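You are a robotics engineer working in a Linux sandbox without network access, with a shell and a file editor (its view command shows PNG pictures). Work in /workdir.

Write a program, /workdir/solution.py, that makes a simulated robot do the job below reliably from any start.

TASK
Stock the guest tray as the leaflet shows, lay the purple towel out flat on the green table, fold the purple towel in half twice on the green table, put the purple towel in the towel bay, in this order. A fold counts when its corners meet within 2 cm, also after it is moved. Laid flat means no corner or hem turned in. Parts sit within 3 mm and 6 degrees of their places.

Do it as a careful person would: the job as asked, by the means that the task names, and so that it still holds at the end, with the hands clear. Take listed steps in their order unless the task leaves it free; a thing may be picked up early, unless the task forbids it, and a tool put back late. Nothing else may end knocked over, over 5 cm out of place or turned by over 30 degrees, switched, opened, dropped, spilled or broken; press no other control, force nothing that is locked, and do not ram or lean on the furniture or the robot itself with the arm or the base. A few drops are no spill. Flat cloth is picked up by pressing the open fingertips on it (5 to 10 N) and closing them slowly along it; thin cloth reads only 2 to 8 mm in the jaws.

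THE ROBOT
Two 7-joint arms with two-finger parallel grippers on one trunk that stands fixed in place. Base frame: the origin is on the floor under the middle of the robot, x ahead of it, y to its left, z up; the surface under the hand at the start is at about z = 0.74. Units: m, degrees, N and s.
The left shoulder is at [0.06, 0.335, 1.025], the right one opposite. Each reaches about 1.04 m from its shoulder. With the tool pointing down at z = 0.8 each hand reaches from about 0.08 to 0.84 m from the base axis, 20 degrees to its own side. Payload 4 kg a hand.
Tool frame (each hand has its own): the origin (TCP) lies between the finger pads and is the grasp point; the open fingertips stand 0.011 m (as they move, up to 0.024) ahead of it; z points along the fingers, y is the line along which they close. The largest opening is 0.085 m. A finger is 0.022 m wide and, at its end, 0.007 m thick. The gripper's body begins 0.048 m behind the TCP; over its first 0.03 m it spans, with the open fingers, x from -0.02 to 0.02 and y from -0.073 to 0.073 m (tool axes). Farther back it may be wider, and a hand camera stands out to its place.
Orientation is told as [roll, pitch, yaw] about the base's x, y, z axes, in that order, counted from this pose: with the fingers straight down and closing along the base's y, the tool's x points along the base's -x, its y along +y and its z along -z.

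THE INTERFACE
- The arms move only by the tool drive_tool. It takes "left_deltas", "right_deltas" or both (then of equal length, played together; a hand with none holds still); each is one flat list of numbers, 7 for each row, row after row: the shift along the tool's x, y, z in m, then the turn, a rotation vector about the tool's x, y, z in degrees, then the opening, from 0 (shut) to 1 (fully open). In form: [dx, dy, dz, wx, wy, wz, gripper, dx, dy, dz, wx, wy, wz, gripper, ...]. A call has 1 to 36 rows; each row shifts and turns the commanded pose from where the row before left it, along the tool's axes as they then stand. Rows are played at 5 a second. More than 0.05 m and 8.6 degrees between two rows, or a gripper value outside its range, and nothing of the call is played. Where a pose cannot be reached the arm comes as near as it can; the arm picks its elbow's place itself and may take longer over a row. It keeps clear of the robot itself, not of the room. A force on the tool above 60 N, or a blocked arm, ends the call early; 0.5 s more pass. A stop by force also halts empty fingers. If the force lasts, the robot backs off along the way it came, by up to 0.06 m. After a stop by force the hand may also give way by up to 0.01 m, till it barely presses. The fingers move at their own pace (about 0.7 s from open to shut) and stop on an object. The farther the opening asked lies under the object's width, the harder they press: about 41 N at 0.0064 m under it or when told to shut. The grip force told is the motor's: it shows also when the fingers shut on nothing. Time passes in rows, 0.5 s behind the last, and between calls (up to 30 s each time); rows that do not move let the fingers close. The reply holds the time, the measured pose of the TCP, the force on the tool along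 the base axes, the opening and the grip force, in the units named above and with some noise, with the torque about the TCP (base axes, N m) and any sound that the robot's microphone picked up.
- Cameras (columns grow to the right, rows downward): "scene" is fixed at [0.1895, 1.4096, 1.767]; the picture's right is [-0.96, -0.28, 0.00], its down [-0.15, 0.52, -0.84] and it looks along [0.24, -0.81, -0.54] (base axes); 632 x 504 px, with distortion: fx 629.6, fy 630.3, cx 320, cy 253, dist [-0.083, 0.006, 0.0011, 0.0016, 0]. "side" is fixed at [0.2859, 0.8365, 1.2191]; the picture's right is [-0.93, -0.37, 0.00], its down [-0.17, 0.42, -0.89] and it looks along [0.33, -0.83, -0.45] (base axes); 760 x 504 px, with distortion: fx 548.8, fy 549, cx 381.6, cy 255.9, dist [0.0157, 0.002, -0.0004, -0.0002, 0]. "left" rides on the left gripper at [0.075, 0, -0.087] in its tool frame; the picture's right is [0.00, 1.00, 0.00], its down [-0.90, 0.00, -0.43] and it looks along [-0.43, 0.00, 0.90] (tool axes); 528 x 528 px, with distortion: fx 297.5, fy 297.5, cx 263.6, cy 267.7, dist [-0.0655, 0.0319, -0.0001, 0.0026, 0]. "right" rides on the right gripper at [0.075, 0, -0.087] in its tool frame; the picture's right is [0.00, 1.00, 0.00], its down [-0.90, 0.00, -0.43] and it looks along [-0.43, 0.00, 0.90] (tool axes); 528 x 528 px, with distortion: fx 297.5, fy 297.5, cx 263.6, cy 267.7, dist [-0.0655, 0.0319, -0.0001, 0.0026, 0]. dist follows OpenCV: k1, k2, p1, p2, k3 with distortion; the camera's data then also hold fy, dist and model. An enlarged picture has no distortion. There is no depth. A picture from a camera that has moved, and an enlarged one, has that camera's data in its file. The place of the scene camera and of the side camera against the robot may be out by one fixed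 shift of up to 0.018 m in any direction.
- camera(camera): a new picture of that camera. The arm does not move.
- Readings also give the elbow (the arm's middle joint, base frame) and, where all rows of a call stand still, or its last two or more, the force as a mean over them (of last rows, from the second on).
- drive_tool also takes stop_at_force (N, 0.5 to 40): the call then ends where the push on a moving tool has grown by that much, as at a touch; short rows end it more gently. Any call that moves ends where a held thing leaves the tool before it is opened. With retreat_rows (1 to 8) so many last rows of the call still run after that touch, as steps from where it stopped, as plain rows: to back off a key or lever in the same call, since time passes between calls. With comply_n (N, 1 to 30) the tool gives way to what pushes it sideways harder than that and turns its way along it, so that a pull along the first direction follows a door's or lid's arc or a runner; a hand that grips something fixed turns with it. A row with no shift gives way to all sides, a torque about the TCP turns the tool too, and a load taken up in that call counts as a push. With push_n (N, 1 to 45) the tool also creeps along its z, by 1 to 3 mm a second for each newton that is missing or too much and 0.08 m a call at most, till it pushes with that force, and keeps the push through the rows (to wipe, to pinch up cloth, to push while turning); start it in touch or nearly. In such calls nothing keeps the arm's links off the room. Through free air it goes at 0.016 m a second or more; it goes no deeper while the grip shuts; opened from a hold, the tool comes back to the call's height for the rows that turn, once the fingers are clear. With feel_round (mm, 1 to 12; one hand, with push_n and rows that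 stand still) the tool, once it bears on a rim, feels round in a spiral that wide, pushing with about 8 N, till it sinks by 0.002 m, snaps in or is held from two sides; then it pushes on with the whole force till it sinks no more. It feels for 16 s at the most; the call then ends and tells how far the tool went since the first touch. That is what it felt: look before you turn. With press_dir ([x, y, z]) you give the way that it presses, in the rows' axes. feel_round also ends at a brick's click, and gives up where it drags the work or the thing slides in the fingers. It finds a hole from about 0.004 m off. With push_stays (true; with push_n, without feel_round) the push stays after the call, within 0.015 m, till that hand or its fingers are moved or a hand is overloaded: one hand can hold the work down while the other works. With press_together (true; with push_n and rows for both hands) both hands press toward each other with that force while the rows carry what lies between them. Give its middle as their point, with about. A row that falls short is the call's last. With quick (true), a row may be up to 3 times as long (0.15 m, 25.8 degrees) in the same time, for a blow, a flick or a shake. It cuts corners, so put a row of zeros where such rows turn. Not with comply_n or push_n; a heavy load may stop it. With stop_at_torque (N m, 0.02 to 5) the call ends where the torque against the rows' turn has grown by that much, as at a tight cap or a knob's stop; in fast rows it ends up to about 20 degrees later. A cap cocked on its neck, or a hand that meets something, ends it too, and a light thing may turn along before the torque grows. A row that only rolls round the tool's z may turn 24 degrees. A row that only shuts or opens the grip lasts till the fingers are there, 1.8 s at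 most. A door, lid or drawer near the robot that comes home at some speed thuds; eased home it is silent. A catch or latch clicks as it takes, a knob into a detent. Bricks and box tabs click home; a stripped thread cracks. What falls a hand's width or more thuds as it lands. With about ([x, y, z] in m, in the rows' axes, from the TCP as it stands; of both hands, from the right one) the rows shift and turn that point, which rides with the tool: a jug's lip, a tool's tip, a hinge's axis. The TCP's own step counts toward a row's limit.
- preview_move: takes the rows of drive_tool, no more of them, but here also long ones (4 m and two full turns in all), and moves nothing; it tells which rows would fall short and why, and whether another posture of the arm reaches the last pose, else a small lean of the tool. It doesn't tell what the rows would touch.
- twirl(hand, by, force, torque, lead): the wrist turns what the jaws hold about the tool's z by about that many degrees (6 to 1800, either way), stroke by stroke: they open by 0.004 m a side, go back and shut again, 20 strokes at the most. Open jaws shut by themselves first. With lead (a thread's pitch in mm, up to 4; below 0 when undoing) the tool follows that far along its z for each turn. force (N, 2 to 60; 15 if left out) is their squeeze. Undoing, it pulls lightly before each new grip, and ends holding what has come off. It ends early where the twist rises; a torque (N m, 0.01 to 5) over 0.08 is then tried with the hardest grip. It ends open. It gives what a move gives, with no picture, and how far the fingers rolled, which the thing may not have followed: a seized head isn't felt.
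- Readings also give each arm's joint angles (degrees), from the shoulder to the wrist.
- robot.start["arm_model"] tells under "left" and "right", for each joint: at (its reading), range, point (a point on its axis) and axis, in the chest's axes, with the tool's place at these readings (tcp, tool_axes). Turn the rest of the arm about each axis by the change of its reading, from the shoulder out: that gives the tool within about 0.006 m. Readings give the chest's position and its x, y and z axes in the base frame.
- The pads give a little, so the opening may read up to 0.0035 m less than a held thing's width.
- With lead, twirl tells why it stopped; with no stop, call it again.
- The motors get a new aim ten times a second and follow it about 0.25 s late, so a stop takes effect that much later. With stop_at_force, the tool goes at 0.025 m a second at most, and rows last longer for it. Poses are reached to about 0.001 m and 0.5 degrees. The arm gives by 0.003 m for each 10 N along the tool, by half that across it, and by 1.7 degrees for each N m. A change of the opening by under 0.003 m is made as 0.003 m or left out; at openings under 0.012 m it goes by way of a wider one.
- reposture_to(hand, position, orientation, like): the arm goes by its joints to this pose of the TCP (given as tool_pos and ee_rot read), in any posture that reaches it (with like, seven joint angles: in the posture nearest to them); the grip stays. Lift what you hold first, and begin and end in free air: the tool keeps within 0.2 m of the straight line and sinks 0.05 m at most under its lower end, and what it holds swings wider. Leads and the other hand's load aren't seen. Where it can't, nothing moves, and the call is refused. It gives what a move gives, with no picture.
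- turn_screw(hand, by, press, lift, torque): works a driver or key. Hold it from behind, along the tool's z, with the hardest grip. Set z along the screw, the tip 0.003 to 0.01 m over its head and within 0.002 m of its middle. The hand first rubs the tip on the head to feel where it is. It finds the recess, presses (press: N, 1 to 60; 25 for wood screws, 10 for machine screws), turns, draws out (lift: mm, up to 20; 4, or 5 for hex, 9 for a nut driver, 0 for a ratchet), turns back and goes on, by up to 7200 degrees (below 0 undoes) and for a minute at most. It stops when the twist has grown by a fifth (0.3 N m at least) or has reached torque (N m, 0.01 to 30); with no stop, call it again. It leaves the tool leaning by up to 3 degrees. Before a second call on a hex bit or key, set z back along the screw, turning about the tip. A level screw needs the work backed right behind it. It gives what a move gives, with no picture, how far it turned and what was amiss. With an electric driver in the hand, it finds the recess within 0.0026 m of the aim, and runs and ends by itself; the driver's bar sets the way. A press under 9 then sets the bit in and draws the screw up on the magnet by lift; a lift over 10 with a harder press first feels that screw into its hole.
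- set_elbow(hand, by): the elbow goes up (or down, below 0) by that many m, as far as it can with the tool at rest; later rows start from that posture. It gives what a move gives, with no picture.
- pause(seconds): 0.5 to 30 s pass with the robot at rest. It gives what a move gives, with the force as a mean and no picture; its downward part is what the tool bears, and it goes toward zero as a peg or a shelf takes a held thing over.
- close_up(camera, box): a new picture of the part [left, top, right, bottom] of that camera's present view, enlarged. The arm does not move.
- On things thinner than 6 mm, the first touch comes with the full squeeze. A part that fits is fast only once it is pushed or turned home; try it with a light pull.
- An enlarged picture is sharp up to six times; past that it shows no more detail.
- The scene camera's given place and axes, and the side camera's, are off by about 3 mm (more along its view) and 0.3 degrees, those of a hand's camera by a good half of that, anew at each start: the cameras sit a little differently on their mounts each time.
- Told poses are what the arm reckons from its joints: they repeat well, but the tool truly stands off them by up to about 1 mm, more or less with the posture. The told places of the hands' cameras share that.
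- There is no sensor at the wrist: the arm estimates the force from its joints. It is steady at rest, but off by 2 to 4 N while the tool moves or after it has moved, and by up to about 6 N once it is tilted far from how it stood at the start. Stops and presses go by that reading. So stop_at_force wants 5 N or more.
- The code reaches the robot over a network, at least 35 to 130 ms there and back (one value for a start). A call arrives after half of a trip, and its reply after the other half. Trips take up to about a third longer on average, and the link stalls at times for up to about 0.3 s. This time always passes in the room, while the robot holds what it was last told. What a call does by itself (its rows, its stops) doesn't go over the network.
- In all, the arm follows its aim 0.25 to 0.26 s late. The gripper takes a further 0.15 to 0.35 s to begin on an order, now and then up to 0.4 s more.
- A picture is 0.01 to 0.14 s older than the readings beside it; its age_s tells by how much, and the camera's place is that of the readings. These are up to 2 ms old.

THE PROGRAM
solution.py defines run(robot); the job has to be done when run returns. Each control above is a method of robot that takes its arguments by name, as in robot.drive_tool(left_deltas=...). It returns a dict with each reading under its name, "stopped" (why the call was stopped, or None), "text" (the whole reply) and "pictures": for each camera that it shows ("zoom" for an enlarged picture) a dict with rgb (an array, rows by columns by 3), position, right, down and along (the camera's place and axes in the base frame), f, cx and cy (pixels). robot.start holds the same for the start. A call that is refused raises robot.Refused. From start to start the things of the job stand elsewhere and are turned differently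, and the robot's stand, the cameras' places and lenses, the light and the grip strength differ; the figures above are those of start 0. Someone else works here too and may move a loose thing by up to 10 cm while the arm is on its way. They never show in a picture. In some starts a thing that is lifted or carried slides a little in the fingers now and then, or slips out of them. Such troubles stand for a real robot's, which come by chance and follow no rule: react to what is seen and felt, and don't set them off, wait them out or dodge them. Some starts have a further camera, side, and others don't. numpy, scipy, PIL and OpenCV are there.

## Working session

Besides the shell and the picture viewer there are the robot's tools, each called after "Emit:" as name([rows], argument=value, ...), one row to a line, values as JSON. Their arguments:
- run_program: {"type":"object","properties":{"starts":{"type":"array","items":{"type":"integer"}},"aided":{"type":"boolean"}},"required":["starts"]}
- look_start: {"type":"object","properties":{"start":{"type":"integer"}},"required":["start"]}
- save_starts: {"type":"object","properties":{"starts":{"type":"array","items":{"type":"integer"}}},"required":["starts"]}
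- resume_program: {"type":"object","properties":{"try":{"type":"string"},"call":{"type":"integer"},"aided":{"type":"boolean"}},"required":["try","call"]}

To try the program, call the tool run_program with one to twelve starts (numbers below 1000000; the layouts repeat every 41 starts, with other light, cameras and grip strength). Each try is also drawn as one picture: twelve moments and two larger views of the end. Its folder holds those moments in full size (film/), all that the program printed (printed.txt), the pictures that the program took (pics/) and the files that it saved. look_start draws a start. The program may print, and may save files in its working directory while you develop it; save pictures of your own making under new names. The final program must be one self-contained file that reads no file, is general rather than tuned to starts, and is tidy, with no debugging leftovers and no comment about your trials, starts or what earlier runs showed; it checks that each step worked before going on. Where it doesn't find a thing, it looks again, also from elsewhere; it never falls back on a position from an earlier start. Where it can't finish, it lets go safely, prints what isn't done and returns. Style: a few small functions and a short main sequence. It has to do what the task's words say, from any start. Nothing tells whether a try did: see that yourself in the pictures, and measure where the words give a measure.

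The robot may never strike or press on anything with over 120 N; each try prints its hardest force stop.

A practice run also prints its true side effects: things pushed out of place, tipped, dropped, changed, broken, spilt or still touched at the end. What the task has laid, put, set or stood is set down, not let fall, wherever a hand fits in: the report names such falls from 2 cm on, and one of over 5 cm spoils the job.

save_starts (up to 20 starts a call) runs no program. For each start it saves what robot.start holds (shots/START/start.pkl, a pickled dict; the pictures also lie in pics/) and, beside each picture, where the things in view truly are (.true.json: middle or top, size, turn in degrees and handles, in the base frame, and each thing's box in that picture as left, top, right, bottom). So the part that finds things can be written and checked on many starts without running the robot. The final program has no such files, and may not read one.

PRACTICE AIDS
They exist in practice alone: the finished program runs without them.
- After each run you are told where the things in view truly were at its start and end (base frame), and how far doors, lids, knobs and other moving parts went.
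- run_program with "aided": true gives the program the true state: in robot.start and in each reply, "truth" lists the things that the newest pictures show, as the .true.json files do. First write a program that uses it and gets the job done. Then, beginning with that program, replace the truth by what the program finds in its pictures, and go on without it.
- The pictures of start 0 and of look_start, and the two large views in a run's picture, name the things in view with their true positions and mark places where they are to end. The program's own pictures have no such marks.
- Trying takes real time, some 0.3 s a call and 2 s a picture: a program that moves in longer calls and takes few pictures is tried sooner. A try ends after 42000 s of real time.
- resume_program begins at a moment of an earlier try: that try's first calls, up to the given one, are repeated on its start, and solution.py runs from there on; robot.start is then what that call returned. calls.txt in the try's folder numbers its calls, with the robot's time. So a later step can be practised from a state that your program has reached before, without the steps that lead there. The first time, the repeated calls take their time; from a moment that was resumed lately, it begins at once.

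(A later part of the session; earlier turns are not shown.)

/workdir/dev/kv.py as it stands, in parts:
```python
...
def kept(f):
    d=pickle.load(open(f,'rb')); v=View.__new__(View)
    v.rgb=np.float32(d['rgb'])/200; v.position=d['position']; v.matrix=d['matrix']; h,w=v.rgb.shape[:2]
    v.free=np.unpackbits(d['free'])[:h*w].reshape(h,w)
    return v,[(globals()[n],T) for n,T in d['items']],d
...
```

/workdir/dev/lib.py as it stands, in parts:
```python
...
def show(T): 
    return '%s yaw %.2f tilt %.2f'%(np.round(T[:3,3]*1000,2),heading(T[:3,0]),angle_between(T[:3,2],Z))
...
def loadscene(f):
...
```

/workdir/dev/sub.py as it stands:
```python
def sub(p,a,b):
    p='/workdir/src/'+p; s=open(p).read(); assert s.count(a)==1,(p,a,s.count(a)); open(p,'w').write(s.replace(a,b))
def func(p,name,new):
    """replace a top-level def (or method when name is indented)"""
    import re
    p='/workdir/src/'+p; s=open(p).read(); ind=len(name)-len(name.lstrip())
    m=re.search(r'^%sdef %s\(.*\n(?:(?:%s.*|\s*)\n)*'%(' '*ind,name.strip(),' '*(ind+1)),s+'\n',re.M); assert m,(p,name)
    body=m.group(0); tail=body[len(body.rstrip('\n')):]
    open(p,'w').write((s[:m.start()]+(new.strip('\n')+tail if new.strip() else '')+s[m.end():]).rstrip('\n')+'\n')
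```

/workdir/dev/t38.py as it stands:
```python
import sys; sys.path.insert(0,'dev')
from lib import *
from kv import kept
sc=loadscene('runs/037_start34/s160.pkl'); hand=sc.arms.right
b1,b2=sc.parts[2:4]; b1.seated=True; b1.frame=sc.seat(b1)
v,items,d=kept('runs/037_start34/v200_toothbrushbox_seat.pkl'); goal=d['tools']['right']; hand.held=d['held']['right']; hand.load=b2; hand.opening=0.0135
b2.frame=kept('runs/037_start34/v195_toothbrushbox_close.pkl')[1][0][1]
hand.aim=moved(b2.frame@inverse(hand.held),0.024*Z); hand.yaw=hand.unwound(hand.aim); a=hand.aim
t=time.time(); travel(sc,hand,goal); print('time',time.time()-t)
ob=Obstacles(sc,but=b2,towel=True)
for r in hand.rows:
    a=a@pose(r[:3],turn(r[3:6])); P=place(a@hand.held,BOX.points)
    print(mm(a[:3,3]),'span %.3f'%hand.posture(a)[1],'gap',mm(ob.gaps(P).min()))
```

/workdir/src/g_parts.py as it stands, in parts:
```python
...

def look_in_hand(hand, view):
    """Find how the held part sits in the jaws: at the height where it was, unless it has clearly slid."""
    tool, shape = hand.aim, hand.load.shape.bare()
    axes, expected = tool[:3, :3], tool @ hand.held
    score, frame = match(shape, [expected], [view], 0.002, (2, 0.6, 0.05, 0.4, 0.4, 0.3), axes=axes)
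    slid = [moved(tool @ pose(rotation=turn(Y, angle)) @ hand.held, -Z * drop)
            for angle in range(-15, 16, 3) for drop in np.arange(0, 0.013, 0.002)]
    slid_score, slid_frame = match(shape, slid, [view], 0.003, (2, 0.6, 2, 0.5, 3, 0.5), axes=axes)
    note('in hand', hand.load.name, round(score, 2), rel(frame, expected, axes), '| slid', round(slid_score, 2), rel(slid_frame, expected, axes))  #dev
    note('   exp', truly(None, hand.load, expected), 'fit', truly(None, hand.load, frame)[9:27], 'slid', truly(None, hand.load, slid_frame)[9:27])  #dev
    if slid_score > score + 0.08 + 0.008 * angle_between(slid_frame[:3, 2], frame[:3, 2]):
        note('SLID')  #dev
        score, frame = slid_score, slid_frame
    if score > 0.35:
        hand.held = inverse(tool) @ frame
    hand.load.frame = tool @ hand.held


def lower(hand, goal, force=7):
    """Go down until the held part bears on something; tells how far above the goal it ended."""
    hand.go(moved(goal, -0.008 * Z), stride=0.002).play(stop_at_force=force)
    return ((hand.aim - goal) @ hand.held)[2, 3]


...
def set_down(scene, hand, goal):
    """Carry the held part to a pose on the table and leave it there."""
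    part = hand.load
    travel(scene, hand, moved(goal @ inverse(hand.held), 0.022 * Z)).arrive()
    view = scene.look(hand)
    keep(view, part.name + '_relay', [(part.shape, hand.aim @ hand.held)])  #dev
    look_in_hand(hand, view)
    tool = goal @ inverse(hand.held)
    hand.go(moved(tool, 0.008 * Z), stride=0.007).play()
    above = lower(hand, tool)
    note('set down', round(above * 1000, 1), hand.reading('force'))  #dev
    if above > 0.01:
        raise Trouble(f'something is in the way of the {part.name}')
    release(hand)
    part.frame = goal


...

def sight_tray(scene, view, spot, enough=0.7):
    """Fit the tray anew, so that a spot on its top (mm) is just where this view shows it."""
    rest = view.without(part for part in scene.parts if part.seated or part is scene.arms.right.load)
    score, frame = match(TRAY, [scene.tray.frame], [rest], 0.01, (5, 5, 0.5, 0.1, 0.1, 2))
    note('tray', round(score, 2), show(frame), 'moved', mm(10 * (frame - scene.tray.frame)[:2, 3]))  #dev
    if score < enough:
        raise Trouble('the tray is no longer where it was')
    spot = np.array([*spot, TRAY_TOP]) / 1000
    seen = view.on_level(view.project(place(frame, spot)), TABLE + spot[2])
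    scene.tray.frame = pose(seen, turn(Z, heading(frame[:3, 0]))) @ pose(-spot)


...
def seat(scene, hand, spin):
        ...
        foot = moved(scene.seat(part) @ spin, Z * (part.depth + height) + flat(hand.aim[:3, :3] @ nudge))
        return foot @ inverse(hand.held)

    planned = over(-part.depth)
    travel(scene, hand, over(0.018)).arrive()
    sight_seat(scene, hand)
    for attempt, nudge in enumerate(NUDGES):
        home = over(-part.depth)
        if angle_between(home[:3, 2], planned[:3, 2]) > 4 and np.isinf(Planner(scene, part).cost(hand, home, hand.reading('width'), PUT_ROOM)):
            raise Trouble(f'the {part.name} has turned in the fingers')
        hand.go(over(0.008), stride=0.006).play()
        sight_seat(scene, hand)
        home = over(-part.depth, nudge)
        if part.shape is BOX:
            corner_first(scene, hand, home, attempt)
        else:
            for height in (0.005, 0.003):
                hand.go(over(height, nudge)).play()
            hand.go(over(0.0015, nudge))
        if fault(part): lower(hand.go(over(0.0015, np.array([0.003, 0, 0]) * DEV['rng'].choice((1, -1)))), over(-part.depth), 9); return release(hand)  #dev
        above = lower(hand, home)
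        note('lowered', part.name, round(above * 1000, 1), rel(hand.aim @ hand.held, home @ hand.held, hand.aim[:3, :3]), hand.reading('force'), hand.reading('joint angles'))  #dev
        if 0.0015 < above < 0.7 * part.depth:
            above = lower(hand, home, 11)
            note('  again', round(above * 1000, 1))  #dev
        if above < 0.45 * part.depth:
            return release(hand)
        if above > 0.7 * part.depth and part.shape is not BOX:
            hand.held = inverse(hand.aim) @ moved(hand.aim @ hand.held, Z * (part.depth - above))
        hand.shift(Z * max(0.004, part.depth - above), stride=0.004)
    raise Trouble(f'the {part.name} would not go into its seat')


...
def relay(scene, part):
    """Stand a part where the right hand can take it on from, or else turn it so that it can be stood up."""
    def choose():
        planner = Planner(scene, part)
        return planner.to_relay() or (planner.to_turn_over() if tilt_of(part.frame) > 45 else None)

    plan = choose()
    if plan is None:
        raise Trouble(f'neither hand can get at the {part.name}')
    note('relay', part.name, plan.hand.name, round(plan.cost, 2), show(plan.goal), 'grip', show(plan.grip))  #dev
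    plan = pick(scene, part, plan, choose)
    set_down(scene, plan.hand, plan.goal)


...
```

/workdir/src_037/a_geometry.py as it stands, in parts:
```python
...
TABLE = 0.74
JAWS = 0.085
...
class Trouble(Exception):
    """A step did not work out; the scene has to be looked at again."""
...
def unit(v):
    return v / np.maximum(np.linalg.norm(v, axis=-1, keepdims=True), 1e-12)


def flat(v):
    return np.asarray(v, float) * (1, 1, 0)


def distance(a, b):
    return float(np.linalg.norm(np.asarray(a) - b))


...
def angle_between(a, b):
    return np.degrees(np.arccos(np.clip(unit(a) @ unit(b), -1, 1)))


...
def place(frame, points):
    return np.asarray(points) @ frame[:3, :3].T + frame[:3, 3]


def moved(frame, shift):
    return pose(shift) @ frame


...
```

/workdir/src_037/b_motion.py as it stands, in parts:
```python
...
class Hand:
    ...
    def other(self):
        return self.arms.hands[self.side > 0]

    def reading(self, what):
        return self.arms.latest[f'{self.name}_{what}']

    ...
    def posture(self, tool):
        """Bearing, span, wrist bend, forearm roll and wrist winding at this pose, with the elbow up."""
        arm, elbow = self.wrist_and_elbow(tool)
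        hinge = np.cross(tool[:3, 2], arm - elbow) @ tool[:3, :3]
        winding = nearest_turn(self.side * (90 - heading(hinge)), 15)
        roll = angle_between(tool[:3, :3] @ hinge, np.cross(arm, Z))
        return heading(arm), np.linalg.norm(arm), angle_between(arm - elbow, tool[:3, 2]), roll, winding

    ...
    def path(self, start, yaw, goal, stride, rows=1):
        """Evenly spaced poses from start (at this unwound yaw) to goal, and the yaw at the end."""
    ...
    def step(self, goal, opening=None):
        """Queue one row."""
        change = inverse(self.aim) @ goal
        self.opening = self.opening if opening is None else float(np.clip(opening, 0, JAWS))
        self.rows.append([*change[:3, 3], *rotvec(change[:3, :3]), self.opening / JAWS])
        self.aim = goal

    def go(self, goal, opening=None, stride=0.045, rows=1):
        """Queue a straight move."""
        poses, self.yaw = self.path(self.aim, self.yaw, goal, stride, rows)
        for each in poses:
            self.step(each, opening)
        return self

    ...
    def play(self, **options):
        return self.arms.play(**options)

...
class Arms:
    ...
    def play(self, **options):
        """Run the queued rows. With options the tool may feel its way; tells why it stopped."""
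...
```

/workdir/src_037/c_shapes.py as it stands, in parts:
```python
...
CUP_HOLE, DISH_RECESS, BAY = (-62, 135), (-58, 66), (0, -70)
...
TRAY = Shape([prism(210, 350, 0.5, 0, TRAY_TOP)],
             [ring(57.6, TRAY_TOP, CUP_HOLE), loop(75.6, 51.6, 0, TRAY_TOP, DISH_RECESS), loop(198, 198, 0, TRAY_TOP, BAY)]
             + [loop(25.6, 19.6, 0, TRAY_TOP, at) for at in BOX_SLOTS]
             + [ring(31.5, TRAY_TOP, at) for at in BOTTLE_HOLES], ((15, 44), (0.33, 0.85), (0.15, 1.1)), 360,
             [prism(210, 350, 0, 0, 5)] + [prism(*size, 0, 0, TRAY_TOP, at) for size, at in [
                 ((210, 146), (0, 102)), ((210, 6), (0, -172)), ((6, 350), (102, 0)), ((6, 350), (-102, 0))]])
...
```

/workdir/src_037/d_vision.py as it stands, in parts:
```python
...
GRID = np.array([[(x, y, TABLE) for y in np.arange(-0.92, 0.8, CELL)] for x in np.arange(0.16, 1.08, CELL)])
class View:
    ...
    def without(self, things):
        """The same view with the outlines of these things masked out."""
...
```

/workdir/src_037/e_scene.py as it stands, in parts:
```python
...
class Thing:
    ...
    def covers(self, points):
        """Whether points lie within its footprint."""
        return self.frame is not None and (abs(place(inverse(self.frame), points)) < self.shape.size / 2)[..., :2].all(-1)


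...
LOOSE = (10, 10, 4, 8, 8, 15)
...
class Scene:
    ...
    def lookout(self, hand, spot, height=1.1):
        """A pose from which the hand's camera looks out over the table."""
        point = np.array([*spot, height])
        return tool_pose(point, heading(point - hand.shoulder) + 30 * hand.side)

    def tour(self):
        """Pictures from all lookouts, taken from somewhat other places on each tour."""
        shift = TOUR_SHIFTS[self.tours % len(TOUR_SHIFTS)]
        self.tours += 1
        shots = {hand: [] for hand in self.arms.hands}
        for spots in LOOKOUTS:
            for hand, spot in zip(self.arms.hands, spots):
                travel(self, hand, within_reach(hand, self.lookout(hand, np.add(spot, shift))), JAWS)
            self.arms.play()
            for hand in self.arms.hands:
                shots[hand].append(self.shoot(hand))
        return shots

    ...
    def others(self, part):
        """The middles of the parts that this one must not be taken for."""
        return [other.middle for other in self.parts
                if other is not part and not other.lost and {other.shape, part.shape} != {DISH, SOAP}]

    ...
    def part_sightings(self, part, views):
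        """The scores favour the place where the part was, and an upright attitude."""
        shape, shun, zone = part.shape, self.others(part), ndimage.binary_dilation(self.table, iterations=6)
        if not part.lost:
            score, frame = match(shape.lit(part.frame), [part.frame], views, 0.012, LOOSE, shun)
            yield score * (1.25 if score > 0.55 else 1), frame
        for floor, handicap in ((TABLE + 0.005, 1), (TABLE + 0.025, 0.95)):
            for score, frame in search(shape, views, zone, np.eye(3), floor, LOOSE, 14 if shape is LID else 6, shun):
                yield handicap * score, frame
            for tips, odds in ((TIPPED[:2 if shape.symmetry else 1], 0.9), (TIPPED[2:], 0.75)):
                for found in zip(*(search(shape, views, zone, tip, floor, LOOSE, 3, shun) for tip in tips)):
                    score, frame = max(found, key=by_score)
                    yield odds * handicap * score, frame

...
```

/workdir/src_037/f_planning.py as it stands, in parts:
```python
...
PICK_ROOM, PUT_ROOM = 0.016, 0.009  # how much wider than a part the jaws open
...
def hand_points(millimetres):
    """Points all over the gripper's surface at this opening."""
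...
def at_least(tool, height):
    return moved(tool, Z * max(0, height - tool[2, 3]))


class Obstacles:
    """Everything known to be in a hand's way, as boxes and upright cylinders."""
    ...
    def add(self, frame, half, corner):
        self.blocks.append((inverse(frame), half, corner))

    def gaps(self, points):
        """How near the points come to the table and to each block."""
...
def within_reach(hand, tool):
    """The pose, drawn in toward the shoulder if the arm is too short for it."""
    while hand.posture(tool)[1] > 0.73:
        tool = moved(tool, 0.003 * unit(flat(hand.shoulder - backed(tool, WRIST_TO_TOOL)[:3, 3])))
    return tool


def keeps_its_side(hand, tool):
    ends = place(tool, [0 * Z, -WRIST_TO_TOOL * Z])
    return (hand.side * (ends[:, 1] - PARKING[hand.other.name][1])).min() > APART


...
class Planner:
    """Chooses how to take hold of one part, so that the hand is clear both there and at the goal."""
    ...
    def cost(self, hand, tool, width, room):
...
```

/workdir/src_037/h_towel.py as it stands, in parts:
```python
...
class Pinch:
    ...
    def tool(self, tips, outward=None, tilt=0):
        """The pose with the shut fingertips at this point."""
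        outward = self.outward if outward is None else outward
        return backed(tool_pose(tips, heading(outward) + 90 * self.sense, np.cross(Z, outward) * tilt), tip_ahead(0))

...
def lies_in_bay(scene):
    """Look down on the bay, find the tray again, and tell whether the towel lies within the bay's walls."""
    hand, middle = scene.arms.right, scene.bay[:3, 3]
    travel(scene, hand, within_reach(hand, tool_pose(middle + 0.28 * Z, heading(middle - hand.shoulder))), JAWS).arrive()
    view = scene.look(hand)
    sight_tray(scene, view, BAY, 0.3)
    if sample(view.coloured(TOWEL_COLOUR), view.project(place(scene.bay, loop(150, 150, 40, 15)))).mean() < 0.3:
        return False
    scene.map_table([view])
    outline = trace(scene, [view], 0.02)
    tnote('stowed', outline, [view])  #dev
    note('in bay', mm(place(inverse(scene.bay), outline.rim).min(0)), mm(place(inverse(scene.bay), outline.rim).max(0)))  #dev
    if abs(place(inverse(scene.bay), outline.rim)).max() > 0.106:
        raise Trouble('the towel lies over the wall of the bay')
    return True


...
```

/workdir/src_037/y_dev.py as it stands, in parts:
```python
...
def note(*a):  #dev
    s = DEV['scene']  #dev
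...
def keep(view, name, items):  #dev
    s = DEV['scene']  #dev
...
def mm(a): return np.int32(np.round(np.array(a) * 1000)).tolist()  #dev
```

```bash
cd /workdir && python3 - <<'E'
import sys; sys.path.insert(0,'dev')
from sub import *
func('f_planning.py','travel','''def routes(hand, goal):
    """The corners of ways to a pose: straight ones and then ones that swing aside, the lowest first."""
    aside = np.cross(Z, unit(flat(goal[:3, 3] - hand.aim[:3, 3])))
    for detour, height in itertools.product((0, 0.1, -0.1), np.arange(min(hand.aim[2, 3], goal[2, 3]), 1.16, 0.015)):
        over = at_least(goal, height)
        via = moved(over, detour * aside)
        if not detour or keeps_its_side(hand, via):
            yield [within_reach(hand, corner) for corner in (at_least(hand.aim, height), via, over, goal)]


def travel(scene, hand, goal, opening=None):
    """Queue a move to a pose, by the first route that passes everything."""
    obstacles = Obstacles(scene, but=hand.load, towel=True)
    points = hand_points(round(1000 * max(hand.opening, opening or 0)))
    if hand.load:
        load = hand.load.shape
        points = np.vstack([points, place(hand.held, load.points[::3]), place(hand.held, (load.points[::3] + load.middle) / 2)])

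    def gap(tool):
        return min(obstacles.gaps(place(tool, points)).min(), hand.posture(tool)[1] - 0.24)

    def passes(route, margin):
        start, yaw = hand.aim, hand.yaw
        for corner, need in zip(route, (min(margin, gap(start)) - 0.003, margin, margin, min(margin, gap(goal)) - 0.003)):
            way, yaw = hand.path(start, yaw, corner, 0.02)
            if any(gap(tool) < need for tool in way):
                return False
            start = corner
        return True

    clear = (route for margin in (0.018, 0.006) for route in routes(hand, goal) if passes(route, margin))
    route = next(clear, None) or [within_reach(hand, corner) for corner in (at_least(hand.aim, 1.15), at_least(goal, 1.15), goal)]
    if len(route) < 4 or not passes(route, 0.018) or not np.allclose(route[1], route[2]): note('ROUTE', hand.name, len(route), [mm(c[:3, 3]) for c in route], round(gap(hand.aim), 3), round(gap(goal), 3))  #dev
    for corner in route:
        if not np.allclose(corner, hand.aim, atol=1e-5):
            hand.go(corner, opening, 0.025 if hand.load else 0.045).step(hand.aim)
    return hand
''')
sub('e_scene.py','''            for hand, spot in zip(self.arms.hands, spots):
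                travel(self, hand, within_reach(hand, self.lookout(hand, np.add(spot, shift))), JAWS)
            self.arms.play()
''','''            for hand, spot in sorted(zip(self.arms.hands, spots), key=lambda pair: pair[0].side * pair[0].aim[1, 3]):
                travel(self, hand, self.lookout(hand, np.add(spot, shift)), JAWS).play()
''')
sub('e_scene.py','''        shape, shun, zone = part.shape, self.others(part), ndimage.binary_dilation(self.table, iterations=6)
''','''        shape, shun = part.shape, self.others(part)
        zone = ndimage.binary_dilation(self.table, iterations=6) & ~np.asarray(self.leaflet.covers(GRID))
        views = [view.without(other for other in self.parts if other.seated and other.shape is shape) for view in views]
''')
sub('e_scene.py','floor, LOOSE, 3, shun)','floor, LOOSE, 5, shun)')
f='g_parts.py'
sub(f,'''    if plan is None:
        raise Trouble(f'neither''','''    if plan is None:
        part.lost = True
        raise Trouble(f'neither''')
sub(f,'''            for angle in range(-15, 16, 3) for drop in np.arange(0, 0.013, 0.002)]''','''            for angle in range(-swung, swung + 1, 3) for drop in np.arange(0, 0.013, 0.002)]''')
sub(f,'''    slid = [moved(''','''    swung = 15 if score > 0.4 else 90
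    slid = [moved(''')
sub(f,"score + 0.08 + 0.008 * angle_between(slid_frame[:3, 2], frame[:3, 2]):","score + 0.08 + 0.008 * min(angle_between(slid_frame[:3, 2], frame[:3, 2]), 20):")
sub(f,'''def lower(hand, goal, force=7):''','''def lower(hand, goal, force=7, beyond=0.008):''')
sub(f,"hand.go(moved(goal, -0.008 * Z), stride=0.002)","hand.go(moved(goal, -beyond * Z), stride=0.002)")
sub(f,"above = lower(hand, tool)\n","above = lower(hand, tool, beyond=tool[2, 3] - TABLE)\n")
sub(f,"def sight_tray(scene, view, spot, enough=0.7):","def sight_tray(scene, view, spot):")
sub(f,"    if score < enough:","    if score < 0.36 + 20 * distance(frame[:3, 3], scene.tray.frame[:3, 3]):")
sub('h_towel.py',"sight_tray(scene, view, BAY, 0.3)","sight_tray(scene, view, BAY)")
sub(f,'''        if angle_between(home[:3, 2], planned[:3, 2]) > 4 and np.isinf(Planner(scene, part).cost(hand, home, hand.reading('width'), PUT_ROOM)):
''','''        turned = angle_between(home[:3, 2], planned[:3, 2])
        if turned > 16 or turned > 4 and np.isinf(Planner(scene, part).cost(hand, home, hand.reading('width'), PUT_ROOM)):
''')
sub(f,'''        if above < 0.45 * part.depth:
''','''        if above < -0.0065:
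            raise Trouble(f'there is nothing under the {part.name}')
        if above < 0.45 * part.depth:
''')
E
python3 dev/t38.py;  python3 dev/t33.py runs/037_start34/s217.pkl; python3 - <<'E'
import sys; sys.path.insert(0,'dev')
from lib import *
from kv import kept
for f in ['v200_toothbrushbox_seat','v202_toothbrushbox_relay']:
    v,items,d=kept(f'runs/037_start34/{f}.pkl'); sc=loadscene('runs/037_start34/s160.pkl'); h=sc.arms.right; h.aim=d['tools']['right']; h.held=d['held']['right']; h.load=sc.parts[3]
    t=time.time(); look_in_hand(h,v); print(show(h.load.frame),h.load.middle,[x['centre'] for x in d['truth'] if 'brush' in x['name']],time.time()-t)
E
```

```text
time 0.4219667911529541
[425, -220, 929] span 0.420 gap 39
[425, -220, 929] span 0.420 gap 39
[449, -223, 929] span 0.438 gap 39
[472, -226, 930] span 0.456 gap 39
[496, -229, 930] span 0.474 gap 39
[520, -232, 930] span 0.492 gap 39
[543, -235, 930] span 0.510 gap 39
[567, -238, 931] span 0.528 gap 40
[591, -241, 931] span 0.546 gap 40
[614, -245, 931] span 0.564 gap 41
[638, -248, 932] span 0.582 gap 40
[662, -251, 932] span 0.600 gap 22
[685, -254, 932] span 0.619 gap 19
[709, -257, 933] span 0.637 gap 19
[733, -260, 933] span 0.655 gap 22
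[756, -263, 933] span 0.673 gap 27
[780, -266, 934] span 0.692 gap 33
[804, -269, 934] span 0.710 gap 40
[827, -272, 934] span 0.728 gap 44
[827, -272, 934] span 0.728 gap 44
[826, -295, 934] span 0.725 gap 30
[825, -317, 934] span 0.722 gap 19
[824, -340, 934] span 0.720 gap 19
[823, -362, 934] span 0.719 gap 19
[823, -362, 934] span 0.719 gap 19
037_start34/s217.pkl tooth 0.81 2mm t91/90 6s | soap  0.84 3mm t11/7 0s | soap 0.91 2mm t5/0 0s | shamp 0.62 3mm t0/0 2s | body  0.81 2mm t0/0 0s
[ 722.91 -323.88  815.76] yaw -21.38 tilt 46.98 [ 0.7777 -0.3443  0.8703] [[0.749, -0.324, 0.826], [0.825, -0.363, 0.907]] 0.49695611000061035
[ 311.26 -184.46  797.  ] yaw -14.59 tilt 48.58 [ 0.3693 -0.1996  0.8499] [[0.75, -0.324, 0.826], [0.419, -0.214, 0.886]] 0.47023987770080566
```

```bash
cd /workdir && python3 - <<'E'
import sys; sys.path.insert(0,'dev')
from sub import *
f='g_parts.py'
sub(f,'range(-swung, swung + 1, 3)','range(-15, 16, 3)')
sub(f,'''    swung = 15 if score > 0.4 else 90
''','')
sub(f,"min(angle_between(slid_frame[:3, 2], frame[:3, 2]), 20):","angle_between(slid_frame[:3, 2], frame[:3, 2]):")
sub(f,'''at the height where it was, unless it has clearly slid."""''','''where it was, unless it has clearly slid. Tells whether it was found."""''')
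sub(f,'''    hand.load.frame = tool @ hand.held
''','''    hand.load.frame = tool @ hand.held
    return score > 0.35
''')
sub(f,'''    look_in_hand(hand, view)
    keep(view, hand.load.name + '_seat', [(hand.load.shape, hand.load.frame), (TRAY, scene.tray.frame)])  #dev
''','''    found = look_in_hand(hand, view)
    keep(view, hand.load.name + '_seat', [(hand.load.shape, hand.load.frame), (TRAY, scene.tray.frame)])  #dev
    if not found:
        raise Trouble(f'the {hand.load.name} has shifted in the fingers')
''')
sub(f,"if turned > 16 or turned > 4 and np.isinf","if turned > 4 and np.isinf")
sub(f,'''        turned = angle_between(home[:3, 2], planned[:3, 2])
        if turned > 4 and np.isinf''','''        turned = angle_between(home[:3, 2], planned[:3, 2]) > 4
        if turned and np.isinf''')
E
./build.sh
```

```text
1945 solution.py
```

Emit:
run_program(starts=[30,34,35,40,28,33,31], aided=true)

```text
start 30: the program ran to its end; ended at 749 s after 380 calls; force stops 0; side effects: none; picture: runs/040_start30/film.png
truly, at the start (base frame, m): guest tray middle [0.641, -0.502, 0.753], turned -55.0 degrees; green rinsing cup middle [0.6, 0.342, 0.784], turned -94.0 degrees; green cup lid middle [0.51, 0.348, 0.761], turned -94.0 degrees; shampoo bottle middle [0.427, 0.355, 0.79], turned -4.0 degrees; body wash bottle middle [0.449, 0.44, 0.755], turned -3.0 degrees; white soap dish middle [0.417, 0.264, 0.756], turned 71.0 degrees; yellow soap bar middle [0.523, 0.247, 0.759], turned -94.0 degrees; toothbrush box middle [0.686, 0.356, 0.827], turned -94.0 degrees; toothbrush box middle [0.682, 0.296, 0.827], turned -94.0 degrees; purple towel middle [0.569, -0.049, 0.754], its own corners [[0.7, 0.069, 0.743], [0.455, 0.125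, 0.744], [0.45, -0.167, 0.743], [0.646, -0.225, 0.758]], 62% lying open; green table top [0.77, -0.05, 0.74], turned -90.0 degrees; towel bay top [0.584, -0.542, 0.745], turned -55.0 degrees; grey parts board middle [0.561, 0.289, 0.753], turned -94.0 degrees
truly, at the end (base frame, m): guest tray middle [0.641, -0.502, 0.753], turned -55.0 degrees; green rinsing cup middle [0.717, -0.374, 0.791], turned -111.0 degrees; green cup lid middle [0.717, -0.375, 0.836], turned -111.0 degrees; shampoo bottle middle [0.704, -0.476, 0.788], turned -55.0 degrees; body wash bottle middle [0.738, -0.526, 0.788], turned -50.0 degrees; white soap dish middle [0.662, -0.417, 0.769], turned -55.0 degrees; yellow soap bar middle [0.662, -0.416, 0.776], turned 125.0 degrees; toothbrush box middle [0.798, -0.481, 0.825], turned 125.0 degrees; toothbrush box middle [0.764, -0.431, 0.825], turned -56.0 degrees; purple towel middle [0.58, -0.54, 0.761], its own corners [[0.566, -0.65, 0.755], [0.565, -0.642, 0.763], [0.552, -0.639, 0.748], [0.562, -0.64, 0.752]], 26% lying open; green table top [0.77, -0.05, 0.74], turned -90.0 degrees; towel bay top [0.583, -0.541, 0.745], turned -55.0 degrees; grey parts board middle [0.561, 0.289, 0.753], turned -94.0 degrees
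truly, parts that move: brown carton left wall turns from 90 (shut) to 0 (open) degrees: 2 at the start, 2 to 2 on the way, 2 at the end; brown carton left bottom flap turns from 90 (shut) to 0 (open) degrees: 0 at the start, 0 to 0 on the way, 0 at the end; brown carton front bottom flap turns from 90 (shut) to 0 (open) degrees: 0 at the start, 0 to 0 on the way, 0 at the end; brown carton back bottom flap turns from 90 (shut) to 0 (open) degrees: 0 at the start, 0 to 0 on the way, 0 at the end; brown carton right bottom flap turns from 90 (shut) to 0 (open) degrees: -0 at the start, -0 to -0 on the way, -0 at the end; brown carton back wall turns from 90 (shut) to 0 (open) degrees: 178 at the start, 178 to 178 on the way, 178 at the end
Trouble: the tray is no longer where it was
Trouble: the left hand fell short

start 34: the program ran to its end; ended at 684 s after 322 calls; force stops 0; side effects: none; picture: runs/040_start34/film.png
truly, at the start (base frame, m): guest tray middle [0.712, -0.473, 0.753], turned -21.0 degrees; green rinsing cup middle [0.619, 0.408, 0.784], turned -95.0 degrees; green cup lid middle [0.53, 0.415, 0.761], turned -95.0 degrees; shampoo bottle middle [0.401, 0.25, 0.783], turned 98.0 degrees; body wash bottle middle [0.62, 0.292, 0.79], turned -95.0 degrees; white soap dish middle [0.414, 0.333, 0.754], turned -19.0 degrees; yellow soap bar middle [0.447, 0.429, 0.759], turned 78.0 degrees; toothbrush box middle [0.706, 0.421, 0.827], turned -95.0 degrees; toothbrush box middle [0.701, 0.361, 0.827], turned -95.0 degrees; purple towel middle [0.55, 0.011, 0.754], its own corners [[0.671, 0.14, 0.743], [0.423, 0.176, 0.744], [0.441, -0.116, 0.743], [0.641, -0.157, 0.758]], 62% lying open; green table top [0.77, 0.0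, 0.74], turned -90.0 degrees; towel bay top [0.687, -0.538, 0.745], turned -21.0 degrees; grey parts board middle [0.58, 0.356, 0.753], turned -95.0 degrees
truly, at the end (base frame, m): guest tray middle [0.712, -0.472, 0.753], turned -21.0 degrees; green rinsing cup middle [0.703, -0.325, 0.791], turned -100.0 degrees; green cup lid middle [0.704, -0.325, 0.836], turned -98.0 degrees; shampoo bottle middle [0.749, -0.416, 0.788], turned -22.0 degrees; body wash bottle middle [0.806, -0.438, 0.788], turned -21.0 degrees; white soap dish middle [0.681, -0.39, 0.769], turned -21.0 degrees; yellow soap bar middle [0.682, -0.39, 0.776], turned -21.0 degrees; toothbrush box middle [0.775, -0.344, 0.825], turned -21.0 degrees; toothbrush box middle [0.831, -0.365, 0.825], turned 159.0 degrees; purple towel middle [0.686, -0.542, 0.757], its own corners [[0.582, -0.581, 0.756], [0.588, -0.57, 0.768], [0.588, -0.571, 0.748], [0.586, -0.582, 0.751]], 27% lying open; green table top [0.77, 0.0, 0.74], turned -90.0 degrees; towel bay top [0.687, -0.538, 0.745], turned -21.0 degrees; grey parts board middle [0.58, 0.356, 0.753], turned -95.0 degrees
truly, parts that move: brown carton left bottom flap turns from 90 (shut) to 0 (open) degrees: 0 at the start, 0 to 0 on the way, 0 at the end; brown carton front bottom flap turns from 90 (shut) to 0 (open) degrees: 0 at the start, 0 to 0 on the way, 0 at the end; brown carton right bottom flap turns from 90 (shut) to 0 (open) degrees: -0 at the start, -0 to -0 on the way, -0 at the end; brown carton back bottom flap turns from 90 (shut) to 0 (open) degrees: 0 at the start, 0 to 0 on the way, 0 at the end

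start 35: the program ran to its end; ended at 805 s after 424 calls; force stops 0; side effects: none; picture: runs/040_start35/film.png
truly, at the start (base frame, m): guest tray middle [0.745, -0.462, 0.753], turned 106.0 degrees; green rinsing cup middle [0.412, 0.356, 0.784], turned -70.0 degrees; green cup lid middle [0.499, 0.355, 0.761], turned -87.0 degrees; shampoo bottle middle [0.675, 0.248, 0.79], turned -87.0 degrees; body wash bottle middle [0.605, 0.245, 0.79], turned -87.0 degrees; white soap dish middle [0.434, 0.249, 0.756], turned 37.0 degrees; yellow soap bar middle [0.524, 0.256, 0.759], turned -87.0 degrees; toothbrush box middle [0.673, 0.383, 0.827], turned -87.0 degrees; toothbrush box middle [0.676, 0.323, 0.827], turned -87.0 degrees; purple towel middle [0.568, -0.036, 0.754], its own corners [[0.662, 0.114, 0.743], [0.411, 0.1, 0.744], [0.486, -0.182, 0.743], [0.69, -0.184, 0.758]], 63% lying open; green table top [0.77, -0.05, 0.74], turned -90.0 degrees; towel bay top [0.812, -0.442, 0.745], turned 106.0 degrees; grey parts board middle [0.557, 0.303, 0.753], turned -87.0 degrees
truly, at the end (base frame, m): guest tray middle [0.742, -0.46, 0.753], turned 108.0 degrees; green rinsing cup middle [0.632, -0.56, 0.791], turned -64.0 degrees; green cup lid middle [0.632, -0.56, 0.836], turned -103.0 degrees; shampoo bottle middle [0.675, -0.467, 0.788], turned 108.0 degrees; body wash bottle middle [0.656, -0.408, 0.788], turned 108.0 degrees; white soap dish middle [0.696, -0.536, 0.769], turned 107.0 degrees; yellow soap bar middle [0.697, -0.535, 0.776], turned -72.0 degrees; toothbrush box middle [0.602, -0.491, 0.825], turned -72.0 degrees; toothbrush box middle [0.584, -0.435, 0.825], turned -72.0 degrees; purple towel middle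 [0.807, -0.438, 0.759], its own corners [[0.704, -0.393, 0.755], [0.704, -0.4, 0.764], [0.723, -0.39, 0.748], [0.713, -0.394, 0.752]], 26% lying open; green table top [0.77, -0.05, 0.74], turned -90.0 degrees; towel bay top [0.808, -0.439, 0.745], turned 108.0 degrees; grey parts board middle [0.557, 0.303, 0.753], turned -87.0 degrees
truly, parts that move: brown carton left bottom flap turns from 90 (shut) to 0 (open) degrees: 0 at the start, 0 to 0 on the way, 0 at the end; brown carton front bottom flap turns from 90 (shut) to 0 (open) degrees: 0 at the start, 0 to 0 on the way, 0 at the end; brown carton back bottom flap turns from 90 (shut) to 0 (open) degrees: 0 at the start, 0 to 0 on the way, 0 at the end; brown carton right bottom flap turns from 90 (shut) to 0 (open) degrees: -0 at the start, -0 to -0 on the way, -0 at the end
Trouble: the soap dish lies the other way round
Trouble: the soap dish lies the other way round

start 40: the program ran to its end; ended at 665 s after 358 calls; force stops 0; side effects: none; picture: runs/040_start40/film.png
truly, at the start (base frame, m): guest tray middle [0.732, -0.438, 0.753], turned 105.0 degrees; green rinsing cup middle [0.605, 0.321, 0.784], turned -92.0 degrees; green cup lid middle [0.429, 0.354, 0.761], turned -147.0 degrees; shampoo bottle middle [0.682, 0.204, 0.79], turned -92.0 degrees; body wash bottle middle [0.612, 0.206, 0.79], turned -92.0 degrees; white soap dish middle [0.413, 0.214, 0.755], turned -24.0 degrees; yellow soap bar middle [0.532, 0.223, 0.759], turned -92.0 degrees; toothbrush box middle [0.691, 0.338, 0.827], turned -92.0 degrees; toothbrush box middle [0.689, 0.278, 0.827], turned -92.0 degrees; purple towel middle [0.633, -0.009, 0.754], its own corners [[0.771, 0.102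, 0.743], [0.523, 0.167, 0.75], [0.508, -0.121, 0.743], [0.7, -0.189, 0.758]], 62% lying open; green table top [0.77, -0.05, 0.74], turned -90.0 degrees; towel bay top [0.8, -0.42, 0.745], turned 105.0 degrees; grey parts board middle [0.568, 0.267, 0.753], turned -92.0 degrees
truly, at the end (base frame, m): guest tray middle [0.732, -0.438, 0.753], turned 105.0 degrees; green rinsing cup middle [0.617, -0.531, 0.791], turned -86.0 degrees; green cup lid middle [0.618, -0.532, 0.836], turned -152.0 degrees; shampoo bottle middle [0.666, -0.441, 0.788], turned 105.0 degrees; body wash bottle middle [0.65, -0.381, 0.788], turned 96.0 degrees; white soap dish middle [0.683, -0.511, 0.769], turned -76.0 degrees; yellow soap bar middle [0.684, -0.511, 0.776], turned -76.0 degrees; toothbrush box middle [0.577, -0.404, 0.825], turned -75.0 degrees; toothbrush box middle [0.592, -0.462, 0.825], turned -75.0 degrees; purple towel middle [0.8, -0.416, 0.758], its own corners [[0.7, -0.366, 0.755], [0.705, -0.367, 0.764], [0.714, -0.362, 0.748], [0.702, -0.373, 0.75]], 27% lying open; green table top [0.77, -0.05, 0.74], turned -90.0 degrees; towel bay top [0.8, -0.42, 0.745], turned 105.0 degrees; grey parts board middle [0.568, 0.267, 0.753], turned -92.0 degrees
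Trouble: the soap dish lies the other way round
Trouble: the soap dish lies the other way round

start 28: the program ran to its end; ended at 629 s after 336 calls; force stops 0; side effects: none; picture: runs/040_start28/film.png
truly, at the start (base frame, m): guest tray middle [0.506, -0.389, 0.753], turned -89.0 degrees; green rinsing cup middle [0.32, 0.387, 0.783], turned -145.0 degrees; green cup lid middle [0.428, 0.371, 0.761], turned -91.0 degrees; shampoo bottle middle [0.595, 0.252, 0.79], turned -91.0 degrees; body wash bottle middle [0.525, 0.254, 0.79], turned -91.0 degrees; white soap dish middle [0.354, 0.216, 0.756], turned 61.0 degrees; yellow soap bar middle [0.445, 0.271, 0.759], turned -91.0 degrees; toothbrush box middle [0.603, 0.387, 0.827], turned -91.0 degrees; toothbrush box middle [0.602, 0.327, 0.827], turned -91.0 degrees; purple towel middle [0.564, -0.057, 0.754], its own corners [[0.71, 0.042, 0.743], [0.475, 0.13, 0.744], [0.43, -0.159, 0.743], [0.617, -0.242, 0.758]], 63% lying open; green table top [0.67, -0.05, 0.74], turned -90.0 degrees; towel bay top [0.436, -0.39, 0.745], turned -89.0 degrees; grey parts board middle [0.481, 0.315, 0.753], turned -91.0 degrees; leaflet middle [0.866, -0.16, 0.873], turned -92.0 degrees
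truly, at the end (base frame, m): guest tray middle [0.506, -0.389, 0.753], turned -89.0 degrees; green rinsing cup middle [0.64, -0.325, 0.791], turned -138.0 degrees; green cup lid middle [0.64, -0.326, 0.836], turned -144.0 degrees; shampoo bottle middle [0.572, -0.402, 0.788], turned -91.0 degrees; body wash bottle middle [0.572, -0.464, 0.788], turned -88.0 degrees; white soap dish middle [0.572, -0.33, 0.769], turned 91.0 degrees; yellow soap bar middle [0.572, -0.33, 0.776], turned -90.0 degrees; toothbrush box middle [0.649, -0.459, 0.825], turned -90.0 degrees; toothbrush box middle [0.648, -0.4, 0.825], turned -89.0 degrees; purple towel middle [0.437, -0.391, 0.759], its own corners [[0.356, -0.473, 0.749], [0.359, -0.467, 0.765], [0.367, -0.463, 0.748], [0.36, -0.456, 0.751]], 26% lying open; green table top [0.67, -0.05, 0.74], turned -90.0 degrees; towel bay top [0.436, -0.39, 0.745], turned -89.0 degrees; grey parts board middle [0.481, 0.315, 0.753], turned -91.0 degrees

start 33: the program ran to its end; ended at 834 s after 408 calls; force stops 0; side effects: none; picture: runs/040_start33/film.png
truly, at the start (base frame, m): guest tray middle [0.625, -0.577, 0.753], turned -22.0 degrees; green rinsing cup middle [0.595, 0.245, 0.784], turned -87.0 degrees; green cup lid middle [0.431, 0.294, 0.759], turned -59.0 degrees; shampoo bottle middle [0.681, 0.134, 0.79], turned -87.0 degrees; body wash bottle middle [0.611, 0.131, 0.79], turned -87.0 degrees; white soap dish middle [0.405, 0.175, 0.755], turned -173.0 degrees; yellow soap bar middle [0.53, 0.142, 0.759], turned -87.0 degrees; toothbrush box middle [0.679, 0.269, 0.827], turned -87.0 degrees; toothbrush box middle [0.682, 0.209, 0.827], turned -87.0 degrees; purple towel middle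 [0.59, -0.144, 0.754], its own corners [[0.7, -0.006, 0.743], [0.449, 0.009, 0.744], [0.492, -0.28, 0.743], [0.695, -0.305, 0.758]], 62% lying open; green table top [0.77, -0.15, 0.74], turned -90.0 degrees; towel bay top [0.6, -0.642, 0.745], turned -22.0 degrees; grey parts board middle [0.563, 0.189, 0.753], turned -87.0 degrees
truly, at the end (base frame, m): guest tray middle [0.626, -0.577, 0.753], turned -22.0 degrees; green rinsing cup middle [0.618, -0.429, 0.791], turned -96.0 degrees; green cup lid middle [0.618, -0.43, 0.836], turned -63.0 degrees; shampoo bottle middle [0.663, -0.52, 0.788], turned -20.0 degrees; body wash bottle middle [0.72, -0.543, 0.788], turned -21.0 degrees; white soap dish middle [0.597, -0.495, 0.769], turned 158.0 degrees; yellow soap bar middle [0.595, -0.494, 0.776], turned 158.0 degrees; toothbrush box middle [0.69, -0.449, 0.825], turned -22.0 degrees; toothbrush box middle [0.745, -0.472, 0.825], turned 158.0 degrees; purple towel middle [0.6, -0.643, 0.758], its own corners [[0.496, -0.685, 0.754], [0.504, -0.684, 0.767], [0.503, -0.674, 0.748], [0.504, -0.688, 0.75]], 27% lying open; green table top [0.77, -0.15, 0.74], turned -90.0 degrees; towel bay top [0.6, -0.642, 0.745], turned -22.0 degrees; grey parts board middle [0.563, 0.189, 0.753], turned -87.0 degrees
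truly, parts that move: brown carton left bottom flap turns from 90 (shut) to 0 (open) degrees: 0 at the start, 0 to 0 on the way, 0 at the end; brown carton front bottom flap turns from 90 (shut) to 0 (open) degrees: 0 at the start, 0 to 0 on the way, 0 at the end; brown carton back bottom flap turns from 90 (shut) to 0 (open) degrees: 0 at the start, 0 to 0 on the way, 0 at the end; brown carton right bottom flap turns from 90 (shut) to 0 (open) degrees: -0 at the start, -0 to -0 on the way, -0 at the end
Trouble: the shampoo could not be stood up

start 31: the program ran to its end; ended at 639 s after 315 calls; force stops 0; side effects: none; picture: runs/040_start31/film.png
truly, at the start (base frame, m): guest tray middle [0.591, -0.366, 0.753], turned 8.0 degrees; green rinsing cup middle [0.596, 0.436, 0.784], turned -93.0 degrees; green cup lid middle [0.506, 0.44, 0.761], turned -93.0 degrees; shampoo bottle middle [0.67, 0.317, 0.79], turned -93.0 degrees; body wash bottle middle [0.6, 0.321, 0.79], turned -93.0 degrees; white soap dish middle [0.413, 0.294, 0.756], turned 176.0 degrees; yellow soap bar middle [0.44, 0.5, 0.757], turned 104.0 degrees; toothbrush box middle [0.682, 0.452, 0.827], turned -93.0 degrees; toothbrush box middle [0.679, 0.392, 0.827], turned -93.0 degrees; purple towel middle [0.62, 0.086, 0.754], its own corners [[0.751, 0.206, 0.743], [0.505, 0.26, 0.744], [0.502, -0.032, 0.743], [0.698, -0.089, 0.758]], 62% lying open; green table top [0.77, 0.05, 0.74], turned -90.0 degrees; towel bay top [0.601, -0.435, 0.745], turned 8.0 degrees; dried plum tin middle [0.463, -0.14, 0.561], turned -90.0 degrees
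truly, at the end (base frame, m): guest tray middle [0.591, -0.366, 0.753], turned 8.0 degrees; green rinsing cup middle [0.511, -0.241, 0.791], turned -105.0 degrees; green cup lid middle [0.511, -0.241, 0.836], turned -104.0 degrees; shampoo bottle middle [0.596, -0.298, 0.788], turned 9.0 degrees; body wash bottle middle [0.658, -0.29, 0.788], turned 8.0 degrees; white soap dish middle [0.524, -0.308, 0.769], turned -172.0 degrees; yellow soap bar middle [0.525, -0.308, 0.776], turned -172.0 degrees; toothbrush box middle [0.643, -0.215, 0.825], turned -172.0 degrees; toothbrush box middle [0.583, -0.224, 0.825], turned -172.0 degrees; purple towel middle [0.603, -0.436, 0.758], its own corners [[0.542, -0.527, 0.757], [0.529, -0.521, 0.764], [0.541, -0.517, 0.748], [0.545, -0.525, 0.751]], 27% lying open; green table top [0.77, 0.05, 0.74], turned -90.0 degrees; towel bay top [0.601, -0.435, 0.745], turned 8.0 degrees; grey parts board middle [0.559, 0.383, 0.753], turned -93.0 degrees
truly, parts that move: brown carton left bottom flap turns from 90 (shut) to 0 (open) degrees: 0 at the start, 0 to 0 on the way, 0 at the end; brown carton front bottom flap turns from 90 (shut) to 0 (open) degrees: 0 at the start, 0 to 0 on the way, 0 at the end; brown carton right bottom flap turns from 90 (shut) to 0 (open) degrees: -0 at the start, -0 to -0 on the way, -0 at the end; brown carton back bottom flap turns from 90 (shut) to 0 (open) degrees: 0 at the start, 0 to 0 on the way, 0 at the end
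```

```bash
cd /workdir; cp -r src src_040; for d in runs/040_start*; do echo $d $(grep -E "seat toothbrush|lowered toothbrush|corners" $d/log.txt | awk '/seat tooth/{printf " | yaw%s tilt%s:", $(NF-2), $NF} /corners/{printf " c%s", $5} /lowered/{printf " %s", $7}' | cut -c1-260); done; grep -E "Trouble|ROUTE|stopped|SLID|TRUTH" runs/040_start*/log.txt | cut -c10-240; python3 dev/fl.py 040
```

```text
runs/040_start28 | yaw-0.0 tilt180.0: c2 9.9 | yaw-0.0 tilt180.0: c2 -1.1
runs/040_start30 | yaw90.0 tilt165.0: c3 0.4 | yaw-90.0 tilt135.0: | yaw-0.0 tilt165.0: c1 2.2
runs/040_start31 | yaw-90.0 tilt180.0: c4 0.1 | yaw-0.0 tilt180.0: c2 -0.4
runs/040_start33 | yaw90.0 tilt180.0: c2 -0.1 | yaw-0.0 tilt165.0: c2 -0.0
runs/040_start34 | yaw-0.0 tilt165.0: c2 0.4 | yaw-0.0 tilt165.0: c2 -0.2
runs/040_start35 | yaw-90.0 tilt180.0: c3 0.1 | yaw180.0 tilt180.0: c3 19.6 c3 19.9 c3 25.3 c3 18.1 c3 20.2 c3 24.6 c3 18.5 c3 -0.1
runs/040_start40 | yaw-90.0 tilt180.0: c3 0.1 | yaw180.0 tilt180.0: c4 -0.0
start28/log.txt:[127 249 813] SLID
start28/log.txt:[300 555 1789] TRUTH moved white parts board [0.475, 0.19, 0.355] -90.0 0
start30/log.txt:[127 265 832] Trouble: Trouble('the tray is no longer where it was')
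start30/log.txt:[177 361 1119] SLID
start30/log.txt:[278 552 1615] stopped: the left hand fell short []
start30/log.txt:[278 552 1615] Trouble: Trouble('the left hand fell short')
start30/log.txt:[279 557 1627] stopped: the left hand fell short ["left hand out of reach, approached as far as the arm can: row 6 (row 6: the arm would meet the robot's body; short by 0.011 m and 2.0 degrees)"]
start31/log.txt:[124 255 772] SLID
start31/log.txt:[178 352 1057] SLID
start33/log.txt:[257 526 1492] Trouble: Trouble('the shampoo could not be stood up')
start34/log.txt:[122 245 777] ROUTE right 4 [[476, -183, 928], [828, -279, 933], [823, -363, 933], [823, -363, 933]] 0.02 0.018
start35/log.txt:[34 69 242] SLID
start35/log.txt:[128 239 780] SLID
start35/log.txt:[167 305 1024] Trouble: Trouble('the soap dish lies the other way round')
start35/log.txt:[211 390 1278] Trouble: Trouble('the soap dish lies the other way round')
start40/log.txt:[135 249 775] Trouble: Trouble('the soap dish lies the other way round')
start40/log.txt:[165 302 914] Trouble: Trouble('the soap dish lies the other way round')
# 040_start28
 f1 w ['0.0044', '0.0044'] B,C onward: pinch [-4,0] turn [-4,0] rel [-4,1] | A-B0,D-C0 held [[-44,11],[-42,4]] end [[1,5],[3,4]]
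 f2 w ['0.0076'] pinch AB [[-11,7,12],[-28,7,0]] held-C0 [[8,-12,57],[-8,-65,33],[0,1,0],[4,5,13]] end-C0 [[11,14],[4,8],[0,1],[5,5]]
  look AB CD AD BC AC BD [9, 6, 11, 8, 17, 3] z [11, 23, 3, 8]  stowed AB CD AD BC AC BD [7, 10, 17, 9, 15, 11] z [9, 25, 8, 11]
# 040_start30
 f1 w ['0.0044', '0.0044'] B,C onward: pinch [0,0] turn [0,0] rel [-1,2] | A-B0,D-C0 held [[-42,10],[-44,5]] end [[3,7],[-1,5]]
 f2 w ['0.0071'] pinch AB [[-8,13,22],[-29,4,-1]] held-C0 [[-1,-15,60],[-18,-66,24],[0,0,0],[-2,5,16]] end-C0 [[-2,15],[-6,8],[0,0],[1,5]]
  look AB CD AD BC AC BD [8, 5, 10, 10, 15, 8] z [10, 23, 3, 8]  stowed AB CD AD BC AC BD [8, 10, 11, 13, 18, 4] z [15, 23, 8, 12]
  [127 265 832] Trouble: Trouble('the tray is no longer where it was')
  [278 552 1615] stopped: the left hand fell short []
  [278 552 1615] Trouble: Trouble('the left hand fell short')
  [279 557 1627] stopped: the left hand fell short ["left hand out of reach, approached as far as the arm can: row 6 (row 6: the arm would meet the robot's body; short by 0.011 m and 2.0 degrees)"]
# 040_start31
 f1 w ['0.0079', '0.0056'] B,C onward: pinch [-3,0] turn [-3,1] rel [-3,2] | A-B0,D-C0 held [[-45,14],[-44,7]] end [[-9,14],[-1,3]]
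 f2 w ['0.0076'] pinch AB [[-4,27,25],[-27,3,0]] held-C0 [[-2,-11,51],[-14,-82,24],[1,1,0],[-1,4,15]] end-C0 [[3,5],[11,-1],[2,1],[1,4]]
  look AB CD AD BC AC BD [10, 3, 2, 9, 4, 11] z [14, 20, 3, 8]  stowed AB CD AD BC AC BD [14, 9, 4, 13, 10, 16] z [17, 24, 8, 11]
# 040_start33
 f1 w ['0.0039', '0.0048'] B,C onward: pinch [0,0] turn [0,2] rel [0,4] | A-B0,D-C0 held [[-42,9],[-41,9]] end [[8,8],[0,10]]
 f2 w ['0.0072'] pinch AB [[-5,40,34],[-34,7,0]] held-C0 [[-1,-11,63],[-23,-69,25],[0,-1,0],[-4,7,17]] end-C0 [[2,16],[-7,11],[0,-1],[-1,7]]
  look AB CD AD BC AC BD [11, 8, 9, 14, 17, 7] z [11, 24, 3, 8]  stowed AB CD AD BC AC BD [8, 14, 9, 10, 13, 4] z [14, 27, 8, 10]
  [257 526 1492] Trouble: Trouble('the shampoo could not be stood up')
# 040_start34
 f1 w ['0.0073', '0.0043'] B,C onward: pinch [0,-1] turn [0,-1] rel [0,-1] | A-B0,D-C0 held [[-44,13],[-44,2]] end [[2,4],[2,2]]
 f2 w ['0.0081'] pinch AB [[-16,5,13],[-28,1,0]] held-C0 [[3,-14,51],[-12,-78,24],[1,1,0],[4,1,10]] end-C0 [[8,9],[3,-6],[1,1],[4,1]]
  look AB CD AD BC AC BD [16, 3, 9, 7, 11, 7] z [13, 27, 3, 8]  stowed AB CD AD BC AC BD [13, 11, 4, 1, 12, 12] z [16, 28, 8, 11]
# 040_start35
 f1 w ['0.0045', '0.006'] B,C onward: pinch [0,0] turn [-1,3] rel [-1,4] | A-B0,D-C0 held [[-45,14],[-40,7]] end [[-3,8],[1,6]]
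 f2 w ['0.0085'] pinch AB [[-6,6,12],[-37,6,10]] held-C0 [[2,-8,56],[-33,-77,24],[1,1,0],[-1,6,15]] end-C0 [[6,19],[-1,16],[1,1],[1,7]]
  look AB CD AD BC AC BD [7, 6, 13, 15, 18, 9] z [11, 25, 3, 8]  stowed AB CD AD BC AC BD [7, 11, 9, 21, 19, 11] z [15, 24, 8, 12]
  [167 305 1024] Trouble: Trouble('the soap dish lies the other way round')
  [211 390 1278] Trouble: Trouble('the soap dish lies the other way round')
# 040_start40
 f1 w ['0.0043', '0.0056'] B,C onward: pinch [-1,0] turn [-1,1] rel [-2,2] | A-B0,D-C0 held [[-45,12],[-44,6]] end [[1,9],[-2,4]]
 f2 w ['0.0079'] pinch AB [[-7,2,8],[-21,-1,0]] held-C0 [[2,-9,46],[-16,-77,23],[1,0,0],[-2,4,14]] end-C0 [[6,4],[2,0],[1,0],[0,4]]
  look AB CD AD BC AC BD [6, 4, 6, 1, 6, 4] z [13, 22, 3, 8]  stowed AB CD AD BC AC BD [5, 16, 7, 10, 15, 7] z [15, 24, 8, 10]
  [135 249 775] Trouble: Trouble('the soap dish lies the other way round')
  [165 302 914] Trouble: Trouble('the soap dish lies the other way round')
```

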